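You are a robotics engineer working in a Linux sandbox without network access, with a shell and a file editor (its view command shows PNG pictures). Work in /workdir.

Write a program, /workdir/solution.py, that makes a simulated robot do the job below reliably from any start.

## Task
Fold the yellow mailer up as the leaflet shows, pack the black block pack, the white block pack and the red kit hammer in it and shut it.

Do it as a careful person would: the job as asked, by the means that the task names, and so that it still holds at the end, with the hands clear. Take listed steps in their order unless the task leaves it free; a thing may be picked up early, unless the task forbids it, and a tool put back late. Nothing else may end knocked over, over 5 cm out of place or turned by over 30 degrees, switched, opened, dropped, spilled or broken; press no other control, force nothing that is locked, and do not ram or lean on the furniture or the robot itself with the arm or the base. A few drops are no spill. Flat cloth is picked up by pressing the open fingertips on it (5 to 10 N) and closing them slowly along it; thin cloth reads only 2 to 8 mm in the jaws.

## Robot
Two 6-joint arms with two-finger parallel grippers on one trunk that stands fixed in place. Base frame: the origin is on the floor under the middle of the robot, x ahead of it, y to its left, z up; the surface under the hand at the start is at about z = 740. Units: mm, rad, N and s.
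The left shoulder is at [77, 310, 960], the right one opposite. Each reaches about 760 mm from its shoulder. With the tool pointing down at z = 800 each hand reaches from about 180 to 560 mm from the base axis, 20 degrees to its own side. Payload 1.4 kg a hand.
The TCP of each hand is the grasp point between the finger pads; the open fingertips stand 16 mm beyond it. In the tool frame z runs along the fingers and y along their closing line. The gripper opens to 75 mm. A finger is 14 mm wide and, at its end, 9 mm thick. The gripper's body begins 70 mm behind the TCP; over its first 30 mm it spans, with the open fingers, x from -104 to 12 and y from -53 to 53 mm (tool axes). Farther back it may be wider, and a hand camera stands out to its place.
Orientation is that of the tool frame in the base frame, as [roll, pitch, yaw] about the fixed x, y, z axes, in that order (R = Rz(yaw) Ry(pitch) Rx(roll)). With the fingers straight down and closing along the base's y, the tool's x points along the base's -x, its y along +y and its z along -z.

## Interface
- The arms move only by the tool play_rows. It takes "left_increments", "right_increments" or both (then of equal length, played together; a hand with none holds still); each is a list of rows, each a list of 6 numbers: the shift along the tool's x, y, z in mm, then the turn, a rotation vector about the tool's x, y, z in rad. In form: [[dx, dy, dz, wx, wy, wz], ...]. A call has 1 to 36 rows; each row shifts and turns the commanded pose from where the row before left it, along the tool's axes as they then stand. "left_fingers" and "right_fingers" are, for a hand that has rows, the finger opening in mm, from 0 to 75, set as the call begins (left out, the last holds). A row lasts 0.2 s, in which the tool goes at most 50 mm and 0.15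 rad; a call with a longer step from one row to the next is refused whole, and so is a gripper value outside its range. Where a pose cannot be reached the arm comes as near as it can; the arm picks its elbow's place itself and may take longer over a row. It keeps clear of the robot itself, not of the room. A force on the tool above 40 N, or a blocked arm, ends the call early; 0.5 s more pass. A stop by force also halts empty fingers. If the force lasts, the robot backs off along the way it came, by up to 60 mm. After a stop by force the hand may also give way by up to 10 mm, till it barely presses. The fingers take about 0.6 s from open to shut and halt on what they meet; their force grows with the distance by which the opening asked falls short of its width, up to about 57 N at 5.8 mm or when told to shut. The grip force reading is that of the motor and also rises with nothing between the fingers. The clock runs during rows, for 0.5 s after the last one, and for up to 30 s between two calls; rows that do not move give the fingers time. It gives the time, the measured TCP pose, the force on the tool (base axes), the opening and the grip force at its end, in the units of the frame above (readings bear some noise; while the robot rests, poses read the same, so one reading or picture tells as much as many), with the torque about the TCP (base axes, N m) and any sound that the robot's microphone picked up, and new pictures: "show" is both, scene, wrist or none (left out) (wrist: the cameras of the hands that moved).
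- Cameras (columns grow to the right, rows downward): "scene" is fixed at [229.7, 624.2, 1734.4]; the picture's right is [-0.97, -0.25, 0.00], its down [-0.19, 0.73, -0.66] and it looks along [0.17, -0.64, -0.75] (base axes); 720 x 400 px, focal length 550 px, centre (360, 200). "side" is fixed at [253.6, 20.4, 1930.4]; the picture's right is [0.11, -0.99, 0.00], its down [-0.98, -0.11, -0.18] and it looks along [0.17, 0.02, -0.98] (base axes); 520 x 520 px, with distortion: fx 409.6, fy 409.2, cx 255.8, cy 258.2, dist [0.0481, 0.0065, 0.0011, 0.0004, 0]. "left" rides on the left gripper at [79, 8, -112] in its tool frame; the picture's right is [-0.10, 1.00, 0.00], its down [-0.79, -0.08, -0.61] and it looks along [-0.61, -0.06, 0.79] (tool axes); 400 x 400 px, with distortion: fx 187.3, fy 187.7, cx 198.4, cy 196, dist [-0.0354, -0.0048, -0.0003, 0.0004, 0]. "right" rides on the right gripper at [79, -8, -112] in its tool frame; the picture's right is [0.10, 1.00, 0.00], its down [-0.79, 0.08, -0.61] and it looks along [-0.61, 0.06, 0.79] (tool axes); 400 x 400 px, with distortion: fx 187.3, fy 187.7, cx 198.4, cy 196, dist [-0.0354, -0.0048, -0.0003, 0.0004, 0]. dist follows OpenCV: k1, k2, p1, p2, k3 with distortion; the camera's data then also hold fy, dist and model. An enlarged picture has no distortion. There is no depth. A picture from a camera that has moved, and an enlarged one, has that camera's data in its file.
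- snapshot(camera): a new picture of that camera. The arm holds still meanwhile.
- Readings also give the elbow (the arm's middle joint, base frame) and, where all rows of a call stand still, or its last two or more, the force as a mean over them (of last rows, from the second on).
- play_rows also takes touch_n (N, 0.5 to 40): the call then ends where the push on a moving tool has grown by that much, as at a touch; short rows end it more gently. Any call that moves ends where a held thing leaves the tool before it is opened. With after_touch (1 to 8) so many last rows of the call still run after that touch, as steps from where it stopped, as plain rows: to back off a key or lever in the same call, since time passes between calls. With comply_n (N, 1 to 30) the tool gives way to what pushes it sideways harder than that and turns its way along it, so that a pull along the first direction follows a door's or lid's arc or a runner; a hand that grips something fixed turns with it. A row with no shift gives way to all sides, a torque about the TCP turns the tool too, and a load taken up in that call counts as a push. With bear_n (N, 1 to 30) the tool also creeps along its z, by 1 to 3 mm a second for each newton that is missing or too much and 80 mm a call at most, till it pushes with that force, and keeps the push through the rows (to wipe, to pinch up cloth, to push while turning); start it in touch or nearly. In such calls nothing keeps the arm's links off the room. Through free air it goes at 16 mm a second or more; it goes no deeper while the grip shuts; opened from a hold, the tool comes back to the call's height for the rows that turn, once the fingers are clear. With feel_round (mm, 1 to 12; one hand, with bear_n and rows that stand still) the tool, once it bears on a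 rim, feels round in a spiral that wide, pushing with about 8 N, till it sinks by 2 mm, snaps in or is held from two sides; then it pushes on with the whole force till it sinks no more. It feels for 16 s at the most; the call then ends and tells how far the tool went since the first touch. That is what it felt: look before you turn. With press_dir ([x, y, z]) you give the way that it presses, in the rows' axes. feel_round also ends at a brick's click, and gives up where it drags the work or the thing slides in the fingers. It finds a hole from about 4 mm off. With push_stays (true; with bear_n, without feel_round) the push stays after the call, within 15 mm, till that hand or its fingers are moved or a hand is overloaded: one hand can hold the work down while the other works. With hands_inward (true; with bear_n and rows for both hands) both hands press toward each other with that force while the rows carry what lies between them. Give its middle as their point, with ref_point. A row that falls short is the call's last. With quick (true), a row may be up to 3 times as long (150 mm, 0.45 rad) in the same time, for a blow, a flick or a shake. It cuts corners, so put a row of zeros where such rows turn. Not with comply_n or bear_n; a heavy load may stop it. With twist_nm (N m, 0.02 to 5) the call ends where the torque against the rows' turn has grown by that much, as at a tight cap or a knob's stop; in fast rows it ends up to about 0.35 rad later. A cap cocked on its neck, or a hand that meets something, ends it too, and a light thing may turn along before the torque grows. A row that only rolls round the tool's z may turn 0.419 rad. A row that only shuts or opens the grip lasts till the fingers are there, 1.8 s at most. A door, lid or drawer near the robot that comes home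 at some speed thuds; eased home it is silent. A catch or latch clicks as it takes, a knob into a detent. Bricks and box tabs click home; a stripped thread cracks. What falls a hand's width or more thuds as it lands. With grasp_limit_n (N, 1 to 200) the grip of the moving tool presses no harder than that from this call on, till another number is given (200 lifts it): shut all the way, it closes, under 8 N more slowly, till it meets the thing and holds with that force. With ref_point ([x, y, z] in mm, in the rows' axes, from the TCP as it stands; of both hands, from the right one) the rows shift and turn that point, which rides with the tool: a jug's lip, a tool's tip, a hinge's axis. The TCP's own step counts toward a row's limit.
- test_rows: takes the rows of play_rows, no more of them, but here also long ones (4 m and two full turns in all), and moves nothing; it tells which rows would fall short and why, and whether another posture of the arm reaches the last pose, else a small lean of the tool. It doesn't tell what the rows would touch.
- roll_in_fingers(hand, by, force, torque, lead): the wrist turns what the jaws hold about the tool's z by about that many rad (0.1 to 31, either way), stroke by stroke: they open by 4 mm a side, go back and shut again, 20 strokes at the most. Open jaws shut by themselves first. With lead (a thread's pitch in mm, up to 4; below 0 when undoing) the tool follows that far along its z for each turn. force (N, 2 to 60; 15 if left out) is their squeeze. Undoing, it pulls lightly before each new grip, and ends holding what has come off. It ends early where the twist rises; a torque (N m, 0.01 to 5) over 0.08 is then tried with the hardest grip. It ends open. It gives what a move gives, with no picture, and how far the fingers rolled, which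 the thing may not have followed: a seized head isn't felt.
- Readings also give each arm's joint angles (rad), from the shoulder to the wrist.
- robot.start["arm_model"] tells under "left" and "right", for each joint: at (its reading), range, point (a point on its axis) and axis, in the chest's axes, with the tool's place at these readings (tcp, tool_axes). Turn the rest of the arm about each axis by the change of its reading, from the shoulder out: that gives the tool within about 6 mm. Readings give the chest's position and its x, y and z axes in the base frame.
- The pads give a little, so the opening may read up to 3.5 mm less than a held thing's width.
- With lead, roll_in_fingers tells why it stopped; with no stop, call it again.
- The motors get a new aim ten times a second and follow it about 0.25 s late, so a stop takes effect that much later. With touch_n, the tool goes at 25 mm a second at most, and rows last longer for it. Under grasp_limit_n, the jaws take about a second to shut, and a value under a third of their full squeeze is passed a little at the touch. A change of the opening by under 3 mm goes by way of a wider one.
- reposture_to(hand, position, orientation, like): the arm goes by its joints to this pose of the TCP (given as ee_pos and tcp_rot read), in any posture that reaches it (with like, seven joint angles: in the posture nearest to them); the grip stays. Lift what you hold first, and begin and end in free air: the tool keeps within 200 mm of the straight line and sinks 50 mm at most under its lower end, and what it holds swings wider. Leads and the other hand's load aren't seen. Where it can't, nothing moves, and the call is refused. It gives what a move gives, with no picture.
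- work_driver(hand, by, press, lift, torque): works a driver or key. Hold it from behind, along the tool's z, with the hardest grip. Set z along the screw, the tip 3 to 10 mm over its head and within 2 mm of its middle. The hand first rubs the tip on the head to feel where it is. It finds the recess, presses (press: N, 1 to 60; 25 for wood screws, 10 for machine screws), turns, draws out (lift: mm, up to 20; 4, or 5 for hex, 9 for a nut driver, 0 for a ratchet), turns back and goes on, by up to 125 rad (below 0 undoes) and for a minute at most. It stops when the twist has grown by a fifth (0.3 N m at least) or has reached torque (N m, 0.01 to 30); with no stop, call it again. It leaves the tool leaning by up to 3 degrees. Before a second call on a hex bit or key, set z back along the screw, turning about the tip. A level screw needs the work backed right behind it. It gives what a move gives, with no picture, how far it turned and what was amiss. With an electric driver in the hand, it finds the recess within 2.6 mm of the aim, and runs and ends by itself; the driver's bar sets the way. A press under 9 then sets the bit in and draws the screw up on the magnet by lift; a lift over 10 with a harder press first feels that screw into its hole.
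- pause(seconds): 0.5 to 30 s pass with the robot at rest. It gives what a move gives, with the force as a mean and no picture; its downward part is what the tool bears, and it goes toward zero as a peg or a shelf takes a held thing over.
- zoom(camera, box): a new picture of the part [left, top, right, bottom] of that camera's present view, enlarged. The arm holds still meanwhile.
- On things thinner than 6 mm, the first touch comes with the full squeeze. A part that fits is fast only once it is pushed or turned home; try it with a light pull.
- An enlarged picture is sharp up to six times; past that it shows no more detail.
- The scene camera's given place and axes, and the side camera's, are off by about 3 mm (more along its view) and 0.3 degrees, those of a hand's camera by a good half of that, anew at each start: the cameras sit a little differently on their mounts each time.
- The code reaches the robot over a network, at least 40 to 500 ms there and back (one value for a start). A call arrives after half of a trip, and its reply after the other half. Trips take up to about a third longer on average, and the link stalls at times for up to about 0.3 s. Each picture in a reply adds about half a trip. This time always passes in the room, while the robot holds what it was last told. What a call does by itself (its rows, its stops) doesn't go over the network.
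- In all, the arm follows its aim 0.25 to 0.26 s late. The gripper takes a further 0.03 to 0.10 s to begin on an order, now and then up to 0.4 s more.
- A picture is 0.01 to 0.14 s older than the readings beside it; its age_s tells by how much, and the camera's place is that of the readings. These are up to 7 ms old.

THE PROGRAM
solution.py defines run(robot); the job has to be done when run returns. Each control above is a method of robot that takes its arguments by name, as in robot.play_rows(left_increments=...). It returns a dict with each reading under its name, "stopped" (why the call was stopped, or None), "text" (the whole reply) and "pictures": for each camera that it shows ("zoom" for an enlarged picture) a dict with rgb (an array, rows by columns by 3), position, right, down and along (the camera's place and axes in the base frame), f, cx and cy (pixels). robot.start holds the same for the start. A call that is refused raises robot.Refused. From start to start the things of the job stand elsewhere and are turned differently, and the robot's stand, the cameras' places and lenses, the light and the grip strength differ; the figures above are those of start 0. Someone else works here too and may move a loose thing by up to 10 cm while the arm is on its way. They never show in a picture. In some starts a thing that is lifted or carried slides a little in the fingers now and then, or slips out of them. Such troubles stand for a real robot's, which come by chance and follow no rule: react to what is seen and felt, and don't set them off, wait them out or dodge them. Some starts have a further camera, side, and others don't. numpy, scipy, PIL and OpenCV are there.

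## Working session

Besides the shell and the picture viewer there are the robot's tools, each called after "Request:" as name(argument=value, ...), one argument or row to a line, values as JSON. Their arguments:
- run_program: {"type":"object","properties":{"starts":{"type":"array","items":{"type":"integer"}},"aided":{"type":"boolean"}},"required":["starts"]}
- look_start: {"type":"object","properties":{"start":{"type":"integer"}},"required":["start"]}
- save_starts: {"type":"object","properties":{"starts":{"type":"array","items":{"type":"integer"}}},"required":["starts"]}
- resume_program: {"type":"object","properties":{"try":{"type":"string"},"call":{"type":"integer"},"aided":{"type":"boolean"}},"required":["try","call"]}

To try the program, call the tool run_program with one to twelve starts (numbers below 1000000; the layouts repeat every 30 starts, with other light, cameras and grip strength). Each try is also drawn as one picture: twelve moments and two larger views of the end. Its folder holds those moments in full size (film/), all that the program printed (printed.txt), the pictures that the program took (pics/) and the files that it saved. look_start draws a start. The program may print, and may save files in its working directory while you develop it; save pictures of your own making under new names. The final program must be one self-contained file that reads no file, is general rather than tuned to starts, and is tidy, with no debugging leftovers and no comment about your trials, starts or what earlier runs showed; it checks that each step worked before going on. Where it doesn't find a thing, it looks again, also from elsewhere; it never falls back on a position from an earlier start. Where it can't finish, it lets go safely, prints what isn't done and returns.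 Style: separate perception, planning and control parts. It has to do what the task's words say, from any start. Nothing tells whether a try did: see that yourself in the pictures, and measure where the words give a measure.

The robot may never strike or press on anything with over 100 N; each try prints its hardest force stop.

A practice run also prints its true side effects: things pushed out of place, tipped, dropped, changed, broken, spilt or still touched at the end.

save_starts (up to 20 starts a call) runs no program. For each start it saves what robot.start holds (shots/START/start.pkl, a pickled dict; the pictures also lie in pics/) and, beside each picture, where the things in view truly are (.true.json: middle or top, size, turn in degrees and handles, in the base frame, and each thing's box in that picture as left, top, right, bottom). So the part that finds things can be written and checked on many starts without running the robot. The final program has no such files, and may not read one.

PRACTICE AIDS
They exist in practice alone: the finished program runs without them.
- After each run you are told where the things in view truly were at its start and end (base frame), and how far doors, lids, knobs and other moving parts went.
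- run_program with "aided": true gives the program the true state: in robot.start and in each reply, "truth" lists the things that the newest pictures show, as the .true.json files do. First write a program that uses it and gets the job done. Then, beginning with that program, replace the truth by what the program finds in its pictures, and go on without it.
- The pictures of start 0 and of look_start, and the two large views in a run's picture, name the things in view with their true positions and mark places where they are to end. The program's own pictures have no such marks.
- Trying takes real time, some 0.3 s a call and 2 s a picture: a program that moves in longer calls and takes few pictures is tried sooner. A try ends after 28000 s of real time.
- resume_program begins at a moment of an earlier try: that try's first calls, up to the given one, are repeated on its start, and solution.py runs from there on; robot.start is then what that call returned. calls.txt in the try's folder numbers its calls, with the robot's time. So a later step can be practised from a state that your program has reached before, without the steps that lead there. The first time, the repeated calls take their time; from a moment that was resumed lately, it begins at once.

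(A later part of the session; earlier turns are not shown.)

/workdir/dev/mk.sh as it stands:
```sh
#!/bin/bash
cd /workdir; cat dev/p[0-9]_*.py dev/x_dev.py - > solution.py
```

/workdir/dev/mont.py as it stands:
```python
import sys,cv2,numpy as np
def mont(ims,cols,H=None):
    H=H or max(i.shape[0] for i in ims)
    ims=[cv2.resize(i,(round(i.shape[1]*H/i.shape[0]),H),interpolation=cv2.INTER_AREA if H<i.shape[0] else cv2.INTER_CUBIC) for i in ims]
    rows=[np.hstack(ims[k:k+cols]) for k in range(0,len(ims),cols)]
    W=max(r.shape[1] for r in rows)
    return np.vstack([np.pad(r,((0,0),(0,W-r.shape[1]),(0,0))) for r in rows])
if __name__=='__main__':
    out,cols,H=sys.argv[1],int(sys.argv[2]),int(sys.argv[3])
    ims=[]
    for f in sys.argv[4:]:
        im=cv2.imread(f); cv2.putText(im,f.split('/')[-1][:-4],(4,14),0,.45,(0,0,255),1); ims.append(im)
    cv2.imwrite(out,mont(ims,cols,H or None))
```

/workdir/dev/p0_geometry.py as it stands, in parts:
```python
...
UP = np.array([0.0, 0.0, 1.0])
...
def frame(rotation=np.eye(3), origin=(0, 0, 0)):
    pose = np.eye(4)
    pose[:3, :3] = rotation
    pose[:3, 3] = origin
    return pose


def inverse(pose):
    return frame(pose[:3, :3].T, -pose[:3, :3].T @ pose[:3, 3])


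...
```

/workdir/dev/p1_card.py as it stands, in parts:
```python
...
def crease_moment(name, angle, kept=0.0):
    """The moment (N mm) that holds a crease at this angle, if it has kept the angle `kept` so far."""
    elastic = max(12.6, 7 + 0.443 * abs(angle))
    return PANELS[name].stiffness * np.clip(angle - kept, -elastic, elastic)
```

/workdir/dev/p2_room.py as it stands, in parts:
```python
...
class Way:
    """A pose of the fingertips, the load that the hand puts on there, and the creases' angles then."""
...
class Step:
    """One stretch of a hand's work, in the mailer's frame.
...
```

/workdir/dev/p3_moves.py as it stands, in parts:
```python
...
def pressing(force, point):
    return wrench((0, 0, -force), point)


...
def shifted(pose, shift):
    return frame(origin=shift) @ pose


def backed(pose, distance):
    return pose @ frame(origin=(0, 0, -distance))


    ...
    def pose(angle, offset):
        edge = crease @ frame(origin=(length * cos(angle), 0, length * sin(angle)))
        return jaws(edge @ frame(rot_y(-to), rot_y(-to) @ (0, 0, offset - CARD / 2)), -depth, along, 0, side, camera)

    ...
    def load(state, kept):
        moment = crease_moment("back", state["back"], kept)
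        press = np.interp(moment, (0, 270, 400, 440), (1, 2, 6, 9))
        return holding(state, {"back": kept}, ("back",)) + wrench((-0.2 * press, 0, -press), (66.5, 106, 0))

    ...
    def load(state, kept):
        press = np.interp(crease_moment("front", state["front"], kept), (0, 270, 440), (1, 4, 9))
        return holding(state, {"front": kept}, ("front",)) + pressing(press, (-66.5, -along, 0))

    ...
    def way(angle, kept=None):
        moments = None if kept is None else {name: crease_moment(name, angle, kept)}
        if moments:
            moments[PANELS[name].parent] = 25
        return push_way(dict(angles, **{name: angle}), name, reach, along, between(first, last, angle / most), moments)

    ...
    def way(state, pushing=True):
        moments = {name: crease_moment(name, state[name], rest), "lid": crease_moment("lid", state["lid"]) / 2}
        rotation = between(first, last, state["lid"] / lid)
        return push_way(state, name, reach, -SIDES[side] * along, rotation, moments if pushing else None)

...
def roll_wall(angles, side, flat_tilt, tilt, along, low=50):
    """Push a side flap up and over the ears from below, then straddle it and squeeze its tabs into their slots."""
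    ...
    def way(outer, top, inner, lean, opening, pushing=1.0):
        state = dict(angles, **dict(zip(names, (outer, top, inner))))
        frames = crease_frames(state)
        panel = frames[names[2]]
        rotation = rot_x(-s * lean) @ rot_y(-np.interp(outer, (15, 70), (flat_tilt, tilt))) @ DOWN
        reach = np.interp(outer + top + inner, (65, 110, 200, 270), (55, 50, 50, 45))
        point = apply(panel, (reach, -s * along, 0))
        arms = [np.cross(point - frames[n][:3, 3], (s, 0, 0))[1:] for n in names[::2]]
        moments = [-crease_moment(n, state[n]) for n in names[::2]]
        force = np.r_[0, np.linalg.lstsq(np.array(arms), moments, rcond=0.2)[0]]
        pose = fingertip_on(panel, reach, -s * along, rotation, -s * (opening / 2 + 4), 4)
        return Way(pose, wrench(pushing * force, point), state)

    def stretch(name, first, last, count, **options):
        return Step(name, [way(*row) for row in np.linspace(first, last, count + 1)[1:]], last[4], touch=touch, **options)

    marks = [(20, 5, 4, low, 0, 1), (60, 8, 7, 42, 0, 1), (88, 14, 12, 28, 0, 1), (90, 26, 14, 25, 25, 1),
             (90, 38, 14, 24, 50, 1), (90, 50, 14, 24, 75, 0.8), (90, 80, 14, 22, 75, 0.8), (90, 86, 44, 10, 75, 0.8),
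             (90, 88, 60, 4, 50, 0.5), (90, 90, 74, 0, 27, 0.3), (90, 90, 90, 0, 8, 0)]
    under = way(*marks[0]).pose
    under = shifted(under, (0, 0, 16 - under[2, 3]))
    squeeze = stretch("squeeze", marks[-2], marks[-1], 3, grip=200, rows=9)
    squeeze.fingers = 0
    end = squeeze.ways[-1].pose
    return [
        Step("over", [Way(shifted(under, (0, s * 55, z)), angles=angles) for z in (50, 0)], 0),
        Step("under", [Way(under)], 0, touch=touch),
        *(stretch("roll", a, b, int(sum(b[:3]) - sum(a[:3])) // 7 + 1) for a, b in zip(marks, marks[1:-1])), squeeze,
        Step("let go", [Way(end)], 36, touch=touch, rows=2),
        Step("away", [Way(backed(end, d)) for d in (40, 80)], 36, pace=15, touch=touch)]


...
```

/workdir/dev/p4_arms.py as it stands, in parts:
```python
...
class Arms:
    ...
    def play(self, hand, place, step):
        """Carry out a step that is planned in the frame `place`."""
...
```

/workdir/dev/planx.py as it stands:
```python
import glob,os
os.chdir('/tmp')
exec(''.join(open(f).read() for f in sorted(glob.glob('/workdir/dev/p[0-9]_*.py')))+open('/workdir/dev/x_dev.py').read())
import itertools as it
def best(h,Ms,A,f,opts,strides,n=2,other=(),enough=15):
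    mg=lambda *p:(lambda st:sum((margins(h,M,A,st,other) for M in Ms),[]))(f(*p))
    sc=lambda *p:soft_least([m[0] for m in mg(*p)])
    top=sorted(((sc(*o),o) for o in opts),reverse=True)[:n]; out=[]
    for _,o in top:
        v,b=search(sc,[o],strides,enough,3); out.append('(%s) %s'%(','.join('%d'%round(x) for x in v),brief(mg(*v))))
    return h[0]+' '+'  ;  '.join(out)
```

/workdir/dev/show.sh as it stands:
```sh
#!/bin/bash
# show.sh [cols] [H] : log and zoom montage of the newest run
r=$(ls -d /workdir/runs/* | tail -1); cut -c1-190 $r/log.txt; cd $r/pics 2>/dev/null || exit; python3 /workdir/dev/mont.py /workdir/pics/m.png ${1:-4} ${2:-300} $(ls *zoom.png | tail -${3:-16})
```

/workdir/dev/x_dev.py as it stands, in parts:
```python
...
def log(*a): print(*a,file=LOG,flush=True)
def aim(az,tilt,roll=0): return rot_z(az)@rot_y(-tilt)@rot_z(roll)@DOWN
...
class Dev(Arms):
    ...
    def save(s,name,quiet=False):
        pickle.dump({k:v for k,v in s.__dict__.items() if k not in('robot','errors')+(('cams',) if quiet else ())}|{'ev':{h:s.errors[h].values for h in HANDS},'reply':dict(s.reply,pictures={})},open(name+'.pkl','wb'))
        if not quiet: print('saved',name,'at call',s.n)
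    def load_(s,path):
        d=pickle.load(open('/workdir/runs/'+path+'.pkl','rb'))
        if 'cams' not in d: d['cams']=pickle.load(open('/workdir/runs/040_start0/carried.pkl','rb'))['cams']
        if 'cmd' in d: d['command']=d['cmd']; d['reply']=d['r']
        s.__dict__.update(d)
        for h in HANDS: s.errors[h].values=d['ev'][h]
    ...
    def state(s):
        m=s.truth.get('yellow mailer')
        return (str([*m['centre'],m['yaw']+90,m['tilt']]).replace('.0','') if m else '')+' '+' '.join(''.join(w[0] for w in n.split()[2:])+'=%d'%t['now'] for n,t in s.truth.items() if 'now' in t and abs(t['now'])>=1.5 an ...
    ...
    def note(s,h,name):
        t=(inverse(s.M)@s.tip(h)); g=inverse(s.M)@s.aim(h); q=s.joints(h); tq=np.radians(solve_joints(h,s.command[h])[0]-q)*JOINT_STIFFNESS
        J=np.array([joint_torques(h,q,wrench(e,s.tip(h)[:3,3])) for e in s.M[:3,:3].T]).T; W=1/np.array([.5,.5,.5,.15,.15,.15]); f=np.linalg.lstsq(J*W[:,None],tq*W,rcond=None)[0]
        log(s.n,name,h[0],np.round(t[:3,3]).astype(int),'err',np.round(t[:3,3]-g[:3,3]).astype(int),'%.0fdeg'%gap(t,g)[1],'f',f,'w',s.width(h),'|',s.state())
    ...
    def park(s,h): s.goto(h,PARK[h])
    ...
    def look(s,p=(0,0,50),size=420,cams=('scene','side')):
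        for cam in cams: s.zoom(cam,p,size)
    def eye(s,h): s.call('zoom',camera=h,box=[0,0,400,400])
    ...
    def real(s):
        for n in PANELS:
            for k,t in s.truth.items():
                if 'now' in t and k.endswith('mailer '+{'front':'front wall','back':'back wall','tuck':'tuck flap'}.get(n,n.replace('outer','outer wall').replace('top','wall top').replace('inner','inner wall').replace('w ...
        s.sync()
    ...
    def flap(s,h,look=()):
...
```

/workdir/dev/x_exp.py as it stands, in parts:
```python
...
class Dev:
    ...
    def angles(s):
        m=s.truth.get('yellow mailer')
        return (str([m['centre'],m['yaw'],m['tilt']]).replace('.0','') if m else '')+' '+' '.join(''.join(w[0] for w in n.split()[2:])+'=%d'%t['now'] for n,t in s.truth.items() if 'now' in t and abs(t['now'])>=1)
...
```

```bash
cd /workdir; dev/show.sh 5 300 | tail -36
```

```text
  fit [ 0. 28. -8.] -0
146 tipped r [-72 -72  59] err [ 0 -4  2] 1deg f [ 0.8  2.5 -3.4] w 2.2 | [399, -258, 765, -10, 11] rfe=85 fw=90 lbe=80 row=10 bw=80 lfe=89 rbe=-22
  plan 0 other arm or things@over | 9 table@over
149 under l [ -7 236  19] err [1 1 3] 1deg f [ 0.2 -0.9 -0.9] w 0.0 | [399, -258, 765, -10, 11] 
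150 down r [-70 -61  50] err [ 1 -3  2] 1deg f [ 0.4  1.4 -7.7] w 2.2 | [400, -256, 742, -10, 0] liw=5 fw=87 lwt=5 low=11
151 roll l [ -8 169 117] err [0 0 0] 1deg f [ 0.2 -0.8  0.3] w 0.0 | [401, -256, 742, -11, 0] liw=7 lwt=7 low=59 lbe=82
152 roll l [ -7  98 130] err [1 0 4] 1deg f [ 0.5 -1.8 -1.4] w 0.0 | [400, -256, 742, -11, 0] low=90 lbe=90
153 roll l [ -7  91 123] err [ 1 -2  9] 1deg f [ 0.7 -2.  -2.5] w 25.1 | [400, -256, 741, -11, 0] liw=13 lwt=18
154 roll l [ -5  87 117] err [ 3 -8 15] 3deg f [ 0.7 -1.5 -3.1] w 50.1 | [400, -256, 741, -11, 0] lwt=26
155 roll l [-8 91 97] err [ 0 -8 10] 2deg f [ 0.6 -1.  -1.7] w 75.0 | [401, -256, 741, -11, 0] lwt=10 low=77 lbe=86
156 roll l [-7 75 94] err [  1 -15  33] 4deg f [ 3.4 -3.5 -7.9] w 74.9 | [401, -256, 741, -11, 0] low=90 lbe=90
```

```bash
cd /workdir; python3 - <<'E'
s=open('/workdir/dev/p3_moves.py').read()
s=s.replace("reach = np.interp(outer + top + inner, (65, 110, 200, 270), (55, 50, 50, 45))","reach = np.interp(outer + top + inner, (30, 70, 200, 270), (55, 52, 52, 45))")
s=s.replace("moments = [-crease_moment(n, state[n]) for n in names[::2]]","moments = -np.interp(outer, (0, 80, 90), (50, 170, 290)), -np.interp(top, (0, 14), (0, 140))")
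a=s.index("    marks = [(20, 5, 4, low"); b=s.index("    under = way(*marks[0]).pose")
s=s[:a]+"""    marks = [(20, 5, 4, low, 0, 1), (54, 7, 7, 23, 0, 1), (71, 7, 7, 23, 75, 1), (90, 12, 12, 23, 75, 1),
             (90, 45, 14, 23, 75, 1), (90, 78, 14, 23, 75, 1), (90, 86, 44, 10, 75, 1),
             (90, 88, 60, 4, 50, 0.6), (90, 90, 74, 0, 27, 0.3), (90, 90, 90, 0, 8, 0)]
"""+s[b:]
s=s.replace("int(sum(b[:3]) - sum(a[:3])) // 7 + 1)","1 + (a[4] == b[4]) * int(sum(b[:3]) - sum(a[:3])) // 7)")
open('/workdir/dev/p3_moves.py','w').write(s)
E
python3 - <<'E'
exec(open('/workdir/dev/planx.py').read())
A={'back':85,'front':88,'right back ear':87,'right front ear':87,'left front ear':85,'left back ear':80}
for st in roll_wall(A,'left',0,28,-8): print(st.name,len(st.ways),st.fingers,st.ways[-1].pose[:3,3],st.ways[-1].load[:3])
E
dev/mk.sh <<'E'
def run(robot):
    d=Dev(robot); d.load_('058_start0/ears'); d.last={}; d.real()
    d.flap('left',(4,6,8)); d.park('left'); d.real(); d.look(); d.save('left_flap'); log({k:v for k,v in d.angles.items() if abs(v)>2})
E
```

```text
over 2 0 [ -8.  289.4  16. ] [0. 0. 0.]
under 1 0 [ -8.  234.4  16. ] [0. 0. 0.]
roll 6 0 [ -8.  181.5 109.6] [ 0.  -0.9  0.5]
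roll 1 75 [ -8.  181.6 110.4] [ 0.  -1.2  0.3]
roll 5 75 [ -8.  129.8 113.2] [ 0.  -2.2 -0.5]
roll 6 75 [ -8.  100.2  92.7] [ 0.  -1.9 -2. ]
roll 5 75 [-8.  88.3 62.8] [ 0.  -1.8 -2.8]
roll 6 75 [ -8.  100.6  39.7] [ 0.  -1.7 -5.1]
roll 1 50 [ -8.  100.1  34.3] [ 0.  -0.9 -4.7]
roll 1 27 [ -8.  100.9  30.5] [ 0.  -0.3 -4.3]
squeeze 3 0 [ -8.  104.8  28.6] [ 0. -0. -0.]
let go 1 36 [ -8.  104.8  28.6] [0. 0. 0.]
away 2 36 [-45.6 104.8  99.2] [0. 0. 0.]
```

Request:
resume_program(
  try="058_start0",
  call=145,
  aided=true,
)

```text
start 0: the program ran to its end; ended at 479 s after 22 calls; force stops 0; side effects: kitbox front is still touched; picture: runs/062_start0/film.png
truly, at the start (base frame, mm): yellow mailer middle [382.0, -214.0, 741.0], turned -98.0 degrees; black block pack middle [414.0, 159.0, 756.0], turned -121.0 degrees; yellow mailer inside top [386.0, -214.0, 743.0], turned -98.0 degrees; white block pack middle [490.0, 122.0, 756.0], turned -118.0 degrees; red kit hammer middle [605.0, 65.0, 756.0], turned -26.0 degrees; black two-by-six brick middle [374.0, 441.0, 746.0], turned -91.0 degrees; black two-by-six brick middle [324.0, 438.0, 746.0], turned 92.0 degrees; yellow two-by-two brick middle [423.0, 453.0, 746.0], turned 95.0 degrees; white base plate middle [380.0, 579.0, 742.0], turned -88.0 degrees; black two-by-four brick middle [426.0, 395.0, 746.0], turned 86.0 degrees; yellow mailer front wall middle [282.0, -200.0, 741.0], turned to 0.0 degrees (shut 90.0, open 0.0); black two-by-four brick middle [374.0, 364.0, 746.0], turned 88.0 degrees; black two-by-four brick middle [324.0, 362.0, 746.0], turned -90.0 degrees; yellow mailer left front ear middle [302.0, -66.0, 741.0], turned to -0.0 degrees (shut 90.0,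 open 0.0); yellow mailer left outer wall middle [403.0, -71.0, 741.0], turned to 0.0 degrees (shut 90.0, open 0.0); black two-by-four brick middle [420.0, 329.0, 746.0], turned -88.0 degrees
truly, at the end (base frame, mm): yellow mailer middle [400.0, -256.0, 741.0], turned -100.0 degrees; black block pack middle [414.0, 159.0, 756.0], turned -121.0 degrees; yellow mailer inside top [404.0, -256.0, 743.0], turned -100.0 degrees; white block pack middle [490.0, 122.0, 756.0], turned -118.0 degrees; red kit hammer middle [605.0, 66.0, 756.0], turned -26.0 degrees; yellow mailer right front ear middle [344.0, -354.0, 777.0], turned to 85.3 degrees (shut 90.0, open 0.0); yellow mailer front wall middle [333.0, -243.0, 777.0], turned to 87.5 degrees (shut 90.0, open 0.0); yellow mailer right outer wall middle [375.0, -397.0, 742.0], turned to 0.5 degrees (shut 90.0, open 0.0); yellow mailer right wall top middle [368.0, -435.0, 742.0], turned to -0.1 degrees (shut 90.0, open 0.0); yellow mailer back wall middle [470.0, -268.0, 777.0], turned to 83.2 degrees (shut 90.0, open 0.0); yellow mailer right back ear middle [457.0, -401.0, 774.0], turned to -22.5 degrees (shut 90.0, open 0.0); yellow mailer left front ear middle [382.0, -145.0, 777.0], turned to 89.5 degrees (shut 90.0, open 0.0); yellow mailer right lid wing middle [459.0, -392.0, 877.0], turned to 0.6 degrees (shut 90.0, open 0.0); yellow mailer right inner wall middle [361.0, -473.0, 742.0], turned to 0.1 degrees (shut 90.0, open 0.0); yellow mailer lid middle [481.0, -270.0, 877.0], turned to 0.3 degrees (shut 90.0, open 0.0); yellow mailer left inner wall middle [422.0, -134.0, 821.0], turned to 61.5 degrees (shut 90.0, open 0.0)
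truly, parts that move: yellow mailer front wall turns from 90 (shut) to 0 (open) degrees: 0 at the start, 0 to 90.2 on the way, 87.5 at the end; yellow mailer left front ear turns from 90 (shut) to 0 (open) degrees: -0 at the start, -0 to 90 on the way, 89.5 at the end; yellow mailer left outer wall turns from 90 (shut) to 0 (open) degrees: 0 at the start, 0 to 90.3 on the way, 54.4 at the end; yellow mailer right front ear turns from 90 (shut) to 0 (open) degrees: 85.5 at the start, 85.3 to 85.5 on the way, 85.3 at the end; yellow mailer left inner wall turns from 90 (shut) to 0 (open) degrees: 0.1 at the start, 0.1 to 111.1 on the way, 61.5 at the end; yellow mailer left wall top turns from 90 (shut) to 0 (open) degrees: 0.1 at the start, 0.1 to 69.1 on the way, 39.5 at the end; yellow mailer left back ear turns from 90 (shut) to 0 (open) degrees: 80.5 at the start, 80.5 to 94.4 on the way, 82.6 at the end; yellow mailer left lid wing turns from 90 (shut) to 0 (open) degrees: 0.5 at the start, 0.5 to 0.5 on the way, 0.5 at the end
saved left_flap at call 167
```

```bash
cd /workdir; dev/show.sh 5 300 | tail -36
```

```text
  fit [ 0. 28. -8.] -0
146 tipped r [-71 -72  59] err [ 0 -3  2] 1deg f [ 0.7  2.4 -3.2] w 2.2 | [399, -258, 764, -10, 11] rfe=85 fw=90 lbe=80 row=10 bw=80 lfe=89 rbe=-22
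  plan 0 other arm or things@over | 9 table@over
149 under l [ -7 235  19] err [1 1 3] 0deg f [ 0.3 -1.  -1. ] w 0.0 | [398, -258, 764, -10, 11] 
150 down r [-70 -61  50] err [ 2 -3  2] 0deg f [ 0.3  1.5 -7.8] w 2.2 | [401, -256, 742, -11, 0] liw=5 fw=87 lwt=5 low=11
151 roll l [ -6 183 110] err [2 2 1] 1deg f [-0.3 -1.1  0.4] w 0.0 | [401, -257, 742, -11, 0] liw=7 lwt=8 low=51
152 roll l [ -6 179 112] err [ 2 -2  1] 1deg f [-0.3 -0.7  0.5] w 74.7 | [401, -257, 742, -11, 0] low=70 lbe=85
153 roll l [ -7 127 116] err [ 1 -3  3] 1deg f [-0.1 -1.7 -0.7] w 74.6 | [401, -256, 741, -11, 0] liw=9 lwt=11 low=90 lbe=90
154 roll l [-7 97 98] err [ 1 -3  6] 1deg f [ 0.3 -1.7 -3.1] w 74.7 | [401, -256, 741, -11, 0] liw=14 lwt=36
155 roll l [-7 83 69] err [ 1 -6  6] 2deg f [ 0.  -1.  -3.5] w 74.9 | [401, -256, 741, -11, 0] lwt=66 lbe=94
157 roll l [-11  94  34] err [-3 -6 -6] 2deg f [-1.   0.8 -2.8] w 74.9 | [401, -256, 741, -11, 0] liw=59 lwt=69 lbe=92
158 roll l [-11  93  28] err [-3 -7 -6] 2deg f [-0.7  1.1 -2.5] w 50.0 | [401, -256, 741, -11, 0] liw=78 low=88 lbe=89 bw=82
160 roll l [-11  95  24] err [-3 -6 -6] 2deg f [-0.5  1.3 -2.3] w 27.3 | [401, -256, 741, -11, 0] liw=94 lwt=67
161 squeeze l [ -9 103  25] err [-1 -2 -3] 1deg f [0.  0.3 0.8] w 8.5 | [401, -256, 742, -11, 0] low=90 liw=111 lwt=68
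163 let go l [ -8 101  25] err [ 0 -3 -3] 1deg f [-0.3  0.6  1. ] w 36.6 | [401, -256, 741, -11, 0] liw=101 lwt=61
{'front': 87.5, 'back': 83.2, 'left front ear': 89.5, 'left back ear': 82.6, 'left outer': 54.4, 'left top': 39.5, 'left inner': 61.5, 'right front ear': 85.3, 'right back ear': -22.5}
```

```bash
cd /workdir
dev/mk.sh <<'E'
def run(robot):
    d=Dev(robot); d.load_('062_start0/a161'); d.last={}; h='left'
    def bw(t=''): log(t,d.reply['time'],{k[14:]:v['now'] for k,v in d.truth.items() if ('back' in k or 'left' in k) and 'now' in v and 'wing' not in k})
    T=inverse(d.M)@d.aim(h); bw()
    for g,f in((6,12),(12,22)):
        d.play(h,d.M,Step('x',[Way(T)],14,rows=2)); d.play(h,d.M,Step('x',[Way(shifted(T,12*UP))],14,rows=2)); d.note(h,'up')
        d.play(h,d.M,Step('x',[Way(shifted(T,12*UP))],0,grip=g,rows=6)); d.note(h,'grip'); bw()
        d.play(h,d.M,Step('x',[Way(shifted(T,12*UP),pressing(f/2,T[:3,3])),Way(shifted(T,-14*UP),pressing(f,T[:3,3]))],pace=4)); d.note(h,'slide'); bw(); d.eye(h)
        d.play(h,d.M,Step('x',[Way(shifted(T,-14*UP),pressing(f,T[:3,3]))],0,grip=200,rows=4)); d.note(h,'hard'); bw()
        d.play(h,d.M,Step('x',[Way(shifted(T,-14*UP))],rows=2)); d.note(h,'eased'); bw()
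    d.play(h,d.M,Step('x',[Way(T)],30,rows=4)); bw('open'); d.eye(h)
E
```

```text
(no output)
```

Request:
resume_program(
  try="062_start0",
  call=161,
  aided=true,
)

```text
start 0: the program ran to its end; ended at 497 s after 16 calls; force stops 0; side effects: kitbox front is still touched; picture: runs/063_start0/film.png
truly, at the start (base frame, mm): yellow mailer middle [382.0, -214.0, 741.0], turned -98.0 degrees; black block pack middle [414.0, 159.0, 756.0], turned -121.0 degrees; yellow mailer inside top [386.0, -214.0, 743.0], turned -98.0 degrees; white block pack middle [490.0, 122.0, 756.0], turned -118.0 degrees; red kit hammer middle [605.0, 65.0, 756.0], turned -26.0 degrees; black two-by-six brick middle [374.0, 441.0, 746.0], turned -91.0 degrees; black two-by-six brick middle [324.0, 438.0, 746.0], turned 92.0 degrees; yellow two-by-two brick middle [423.0, 453.0, 746.0], turned 95.0 degrees; white base plate middle [380.0, 579.0, 742.0], turned -88.0 degrees; black two-by-four brick middle [426.0, 395.0, 746.0], turned 86.0 degrees; yellow mailer front wall middle [282.0, -200.0, 741.0], turned to 0.0 degrees (shut 90.0, open 0.0); black two-by-four brick middle [374.0, 364.0, 746.0], turned 88.0 degrees; black two-by-four brick middle [324.0, 362.0, 746.0], turned -90.0 degrees; yellow mailer left front ear middle [302.0, -66.0, 741.0], turned to -0.0 degrees (shut 90.0, open 0.0); yellow mailer left outer wall middle [403.0, -71.0, 741.0], turned to 0.0 degrees (shut 90.0, open 0.0); black two-by-four brick middle [420.0, 329.0, 746.0], turned -88.0 degrees
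truly, at the end (base frame, mm): yellow mailer middle [400.0, -254.0, 741.0], turned -101.0 degrees; black block pack middle [414.0, 159.0, 756.0], turned -121.0 degrees; yellow mailer inside top [404.0, -255.0, 743.0], turned -101.0 degrees; white block pack middle [490.0, 122.0, 756.0], turned -118.0 degrees; red kit hammer middle [605.0, 66.0, 756.0], turned -26.0 degrees; yellow mailer left outer wall middle [420.0, -148.0, 777.0], turned to 89.8 degrees (shut 90.0, open 0.0); yellow mailer left inner wall middle [419.0, -155.0, 779.0], turned to 106.0 degrees (shut 90.0, open 0.0); yellow mailer left front ear middle [383.0, -144.0, 777.0], turned to 89.6 degrees (shut 90.0, open 0.0); yellow mailer left wall top middle [420.0, -151.0, 814.0], turned to 73.2 degrees (shut 90.0, open 0.0); yellow mailer left back ear middle [459.0, -158.0, 779.0], turned to 89.6 degrees (shut 90.0, open 0.0); yellow mailer right front ear middle [343.0, -353.0, 777.0], turned to 85.3 degrees (shut 90.0, open 0.0); yellow mailer front wall middle [334.0, -242.0, 777.0], turned to 87.4 degrees (shut 90.0, open 0.0); yellow mailer right outer wall middle [374.0, -396.0, 742.0], turned to 0.4 degrees (shut 90.0, open 0.0); yellow mailer back wall middle [469.0, -267.0, 777.0], turned to 84.0 degrees (shut 90.0, open 0.0); yellow mailer left lid wing middle [502.0, -147.0, 878.0], turned to 0.4 degrees (shut 90.0, open 0.0); yellow mailer right back ear middle [456.0, -400.0, 774.0], turned to -22.5 degrees (shut 90.0, open 0.0)
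truly, parts that move: yellow mailer front wall turns from 90 (shut) to 0 (open) degrees: 0 at the start, 0 to 90.2 on the way, 87.4 at the end; yellow mailer left front ear turns from 90 (shut) to 0 (open) degrees: -0 at the start, -0 to 90 on the way, 89.6 at the end; yellow mailer left outer wall turns from 90 (shut) to 0 (open) degrees: 0 at the start, 0 to 90.3 on the way, 89.8 at the end; yellow mailer right front ear turns from 90 (shut) to 0 (open) degrees: 85.5 at the start, 85.3 to 85.5 on the way, 85.3 at the end; yellow mailer left inner wall turns from 90 (shut) to 0 (open) degrees: 0.1 at the start, 0.1 to 118.4 on the way, 106 at the end; yellow mailer left wall top turns from 90 (shut) to 0 (open) degrees: 0.1 at the start, 0.1 to 75.7 on the way, 73.2 at the end; yellow mailer left back ear turns from 90 (shut) to 0 (open) degrees: 80.5 at the start, 80.5 to 94.4 on the way, 89.6 at the end; yellow mailer left lid wing turns from 90 (shut) to 0 (open) degrees: 0.5 at the start, 0.4 to 0.5 on the way, 0.4 at the end
```

```bash
cd /workdir; dev/show.sh 3 400 | tail -36
```

```text
 62.6 {'left outer wall': 90.0, 'left inner wall': 111.1, 'left front ear': 89.6, 'left wall top': 68.8, 'left back ear': 90.0, 'back wall': 83.1}
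163 up l [ -9 102  31] err [ -1  -3 -10] 1deg f [-1.1  1.2  2.9] w 14.1 | [401, -256, 742, -10, 0] liw=112 low=89 lfe=89 lwt=62 lbe=89 rfe=85 fw=87 bw=83
164 grip l [ -9 104  35] err [-1 -1 -6] 0deg f [-0.4  0.5  1.6] w 9.6 | [401, -256, 742, -10, 1] liw=116
 476.5 {'left inner wall': 116.4, 'left outer wall': 90.2, 'left front ear': 89.8, 'left wall top': 62.9, 'left back ear': 89.8, 'back wall': 83.2}
165 slide l [-12 103  24] err [-4 -1  9] 1deg f [  1.2  -0.6 -15. ] w 10.0 | [401, -256, 741, -11, 0] liw=112 lwt=66
 479.2 {'left inner wall': 112.2, 'left outer wall': 90.0, 'left front ear': 89.6, 'left wall top': 66.7, 'left back ear': 89.6, 'back wall': 83.3}
167 hard l [-11 104  23] err [-3 -1  9] 0deg f [  1.1  -0.7 -14.8] w 8.5 | [400, -256, 742, -11, 0] 
 480.9 {'left inner wall': 112.5, 'left outer wall': 90.0, 'left front ear': 89.6, 'left wall top': 67.4, 'left back ear': 89.6, 'back wall': 83.4}
168 eased l [ -8 103  26] err [ 0 -1 11] 1deg f [ 1.2 -0.7 -3.1] w 8.4 | [401, -256, 742, -11, 0] 
 482.7 {'left inner wall': 112.1, 'left outer wall': 90.0, 'left front ear': 89.6, 'left wall top': 67.9, 'left back ear': 89.6, 'back wall': 83.4}
170 up l [ -7 102  32] err [ 1 -2 -8] 1deg f [-1.1  1.   2.6] w 14.0 | [401, -256, 742, -11, 0] liw=114 lwt=59
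171 grip l [ -8 105  32] err [ 0  0 -9] 0deg f [-0.9  0.6  2.4] w 8.8 | [401, -255, 742, -11, 0] liw=118 lwt=61
 487.1 {'left inner wall': 118.4, 'left outer wall': 90.3, 'left front ear': 89.9, 'left wall top': 61.3, 'left back ear': 89.9, 'back wall': 83.4}
172 slide l [-17 107   3] err [ -9   3 -11] 3deg f [ -0.7   0.4 -20.1] w 9.7 | [400, -255, 741, -11, 0] liw=104 lwt=75
 490.9 {'left outer wall': 89.8, 'left front ear': 89.6, 'left inner wall': 104.7, 'left wall top': 75.4, 'left back ear': 89.6, 'back wall': 83.9}
174 hard l [-18 108   1] err [-10   3 -13] 3deg f [ -0.8   0.5 -19.6] w 8.4 | [400, -255, 741, -11, 0] 
 492.5 {'left outer wall': 89.8, 'left front ear': 89.6, 'left inner wall': 104.5, 'left wall top': 75.7, 'left back ear': 89.6, 'back wall': 83.9}
175 eased l [-13 104   9] err [-5 -1 -6] 1deg f [0.1 0.5 1.2] w 8.5 | [400, -254, 742, -11, 1] 
 495.3 {'left front ear': 89.6, 'left outer wall': 89.8, 'left inner wall': 104.6, 'left wall top': 75.6, 'left back ear': 89.6, 'back wall': 83.9}
open 496.8 {'left outer wall': 89.8, 'left inner wall': 105.9, 'left front ear': 89.6, 'left wall top': 73.2, 'left back ear': 89.6, 'back wall': 84.0}
```

```bash
cd /workdir; dev/mk.sh <<'E'
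def run(robot):
    d=Dev(robot); d.load_('063_start0/a176'); d.last={}; h='left'; d.real()
    def bw(t=''): log(t,{k[14:]:v['now'] for k,v in d.truth.items() if ('back' in k or 'left' in k) and 'now' in v and 'wing' not in k},[(k,v) for k,v in d.reply.items() if 'sound' in k or 'hear' in k],[l for l in d.reply['text'].split('\n') if 'click' in l])
    T=inverse(d.M)@d.aim(h); bw(); d.play(h,d.M,Step('x',[Way(backed(T,80))],30)); bw('free'); d.eye(h)
    for u in(0,35):
        P=frame(T[:3,:3],(u,105,75+3.5)); d.play(h,d.M,Step('x',[Way(shifted(P,15*UP))],0,rows=4))
        for f in(8,16,26):
            d.play(h,d.M,Step('x',[Way(P,pressing(f,P[:3,3]))],pace=4)); d.note(h,'rim'); bw()
        d.play(h,d.M,Step('x',[Way(P),Way(shifted(P,15*UP))],pace=4)); bw('off')
    d.save('rim'); d.park('left'); d.look((0,90,40),200); log(d.reply['text'])
E
```

```text
(no output)
```

Request:
resume_program(
  try="063_start0",
  call=176,
  aided=true,
)

```text
start 0: the program ran to its end; ended at 525 s after 15 calls; force stops 0; side effects: kitbox front is still touched; picture: runs/064_start0/film.png
truly, at the start (base frame, mm): yellow mailer middle [382.0, -214.0, 741.0], turned -98.0 degrees; black block pack middle [414.0, 159.0, 756.0], turned -121.0 degrees; yellow mailer inside top [386.0, -214.0, 743.0], turned -98.0 degrees; white block pack middle [490.0, 122.0, 756.0], turned -118.0 degrees; red kit hammer middle [605.0, 65.0, 756.0], turned -26.0 degrees; black two-by-six brick middle [374.0, 441.0, 746.0], turned -91.0 degrees; black two-by-six brick middle [324.0, 438.0, 746.0], turned 92.0 degrees; yellow two-by-two brick middle [423.0, 453.0, 746.0], turned 95.0 degrees; white base plate middle [380.0, 579.0, 742.0], turned -88.0 degrees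; black two-by-four brick middle [426.0, 395.0, 746.0], turned 86.0 degrees; yellow mailer front wall middle [282.0, -200.0, 741.0], turned to 0.0 degrees (shut 90.0, open 0.0); black two-by-four brick middle [374.0, 364.0, 746.0], turned 88.0 degrees; black two-by-four brick middle [324.0, 362.0, 746.0], turned -90.0 degrees; yellow mailer left front ear middle [302.0, -66.0, 741.0], turned to -0.0 degrees (shut 90.0, open 0.0); yellow mailer left outer wall middle [403.0, -71.0, 741.0], turned to 0.0 degrees (shut 90.0, open 0.0); black two-by-four brick middle [420.0, 329.0, 746.0], turned -88.0 degrees
truly, at the end (base frame, mm): yellow mailer middle [400.0, -254.0, 741.0], turned -101.0 degrees; black block pack middle [414.0, 159.0, 756.0], turned -121.0 degrees; yellow mailer inside top [404.0, -255.0, 743.0], turned -101.0 degrees; white block pack middle [490.0, 122.0, 756.0], turned -118.0 degrees; red kit hammer middle [605.0, 66.0, 756.0], turned -26.0 degrees; yellow mailer right front ear middle [344.0, -353.0, 777.0], turned to 85.2 degrees (shut 90.0, open 0.0); yellow mailer front wall middle [334.0, -242.0, 777.0], turned to 87.7 degrees (shut 90.0, open 0.0); yellow mailer right outer wall middle [374.0, -396.0, 742.0], turned to 0.4 degrees (shut 90.0, open 0.0); yellow mailer right wall top middle [367.0, -434.0, 742.0], turned to -0.1 degrees (shut 90.0, open 0.0); yellow mailer back wall middle [469.0, -267.0, 777.0], turned to 84.1 degrees (shut 90.0, open 0.0); yellow mailer right back ear middle [456.0, -400.0, 774.0], turned to -22.6 degrees (shut 90.0, open 0.0); yellow mailer right lid wing middle [456.0, -391.0, 878.0], turned to 0.6 degrees (shut 90.0, open 0.0); yellow mailer left front ear middle [383.0, -144.0, 777.0], turned to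 89.6 degrees (shut 90.0, open 0.0); yellow mailer lid middle [479.0, -269.0, 877.0], turned to 0.1 degrees (shut 90.0, open 0.0); yellow mailer right inner wall middle [360.0, -472.0, 742.0], turned to 0.1 degrees (shut 90.0, open 0.0); yellow mailer left inner wall middle [419.0, -154.0, 779.0], turned to 104.8 degrees (shut 90.0, open 0.0)
truly, parts that move: yellow mailer front wall turns from 90 (shut) to 0 (open) degrees: 0 at the start, 0 to 88 on the way, 87.7 at the end; yellow mailer left front ear turns from 90 (shut) to 0 (open) degrees: -0 at the start, -0 to 90 on the way, 89.6 at the end; yellow mailer left outer wall turns from 90 (shut) to 0 (open) degrees: 0 at the start, 0 to 90.3 on the way, 89.8 at the end; yellow mailer left inner wall turns from 90 (shut) to 0 (open) degrees: 111.7 at the start, 101.1 to 118.4 on the way, 104.8 at the end; yellow mailer left wall top turns from 90 (shut) to 0 (open) degrees: 68.3 at the start, 59.6 to 78.2 on the way, 74.4 at the end; yellow mailer right front ear turns from 90 (shut) to 0 (open) degrees: 85.3 at the start, 85.2 to 85.3 on the way, 85.2 at the end; yellow mailer left back ear turns from 90 (shut) to 0 (open) degrees: 89.9 at the start, 89.6 to 90 on the way, 89.6 at the end; yellow mailer right outer wall turns from 90 (shut) to 0 (open) degrees: 0.6 at the start, 0.4 to 0.6 on the way, 0.4 at the end
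saved rim at call 188
```

```bash
cd /workdir; dev/show.sh 3 400 | tail -46 | grep -v "^left_\|^right_\|^chest"
```

```text
 {'left outer wall': 89.8, 'left inner wall': 105.9, 'left front ear': 89.6, 'left wall top': 73.2, 'left back ear': 89.6, 'back wall': 84.0} [] []
free {'left wall top': 72.8, 'left front ear': 89.6, 'left inner wall': 106.4, 'left outer wall': 89.8, 'left back ear': 89.6, 'back wall': 83.9, 'right back ear': -22.5} [] []
180 rim l [ -9 108  77] err [-9  3 -2] 2deg f [ 0.9 -0.3 -8.6] w 0.1 | [400, -254, 741, -11, 0] lwt=75 liw=104 low=90 rfe=85 lfe=90 fw=87 lbe=90 bw=83
 {'left wall top': 75.0, 'left inner wall': 104.2, 'left outer wall': 90.3, 'left front ear': 90.0, 'left back ear': 90.0, 'back wall': 83.9} [] []
181 rim l [-10 109  74] err [-10   4  -4] 2deg f [  0.5  -0.3 -16.2] w 0.1 | [400, -254, 741, -11, 0] 
 {'left wall top': 75.7, 'left inner wall': 103.6, 'left outer wall': 90.3, 'left front ear': 89.9, 'left back ear': 89.9, 'back wall': 83.9} [] []
182 rim l [-14 110  70] err [-14   5  -8] 4deg f [  0.   -0.  -25.9] w 0.1 | [400, -254, 741, -11, 0] lwt=78 liw=101
 {'left wall top': 78.2, 'left inner wall': 101.1, 'left outer wall': 90.3, 'left front ear': 89.9, 'left back ear': 89.9, 'back wall': 84.0} [] []
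off {'left wall top': 76.3, 'left inner wall': 103.0, 'left outer wall': 89.7, 'left front ear': 89.6, 'left back ear': 89.6} [] []
185 rim l [ -3 134  35] err [-26  18 -40] 8deg f [-0.2  0.1 -1.1] w 0.1 | [400, -254, 741, -11, 0] liw=103 lwt=75
 {'left outer wall': 89.7, 'left inner wall': 103.7, 'left wall top': 75.5, 'left front ear': 89.6, 'left back ear': 89.6, 'back wall': 84.1} [] []
186 rim l [-26 149   4] err [-48  33 -71] 15deg f [-0.8  0.6 -2.9] w 0.1 | [400, -254, 742, -11, 0] 
 {'left front ear': 89.6, 'left outer wall': 89.8, 'left inner wall': 103.9, 'left wall top': 75.3, 'left back ear': 89.6, 'back wall': 84.1} [] []
187 rim l [-30 150   2] err [-53  34 -72] 17deg f [ -2.8   2.1 -13.1] w 0.1 | [400, -254, 741, -11, 0] 
 {'left front ear': 89.6, 'left outer wall': 89.8, 'left inner wall': 104.1, 'left wall top': 75.2, 'left back ear': 89.6, 'back wall': 84.1} [] []
off {'left wall top': 74.4, 'left outer wall': 89.8, 'left inner wall': 104.8, 'left back ear': 89.6, 'left front ear': 89.6} [] []
time: 524.7
left joints allow a turn about the tool's z of: [2.269, -1.92]
```

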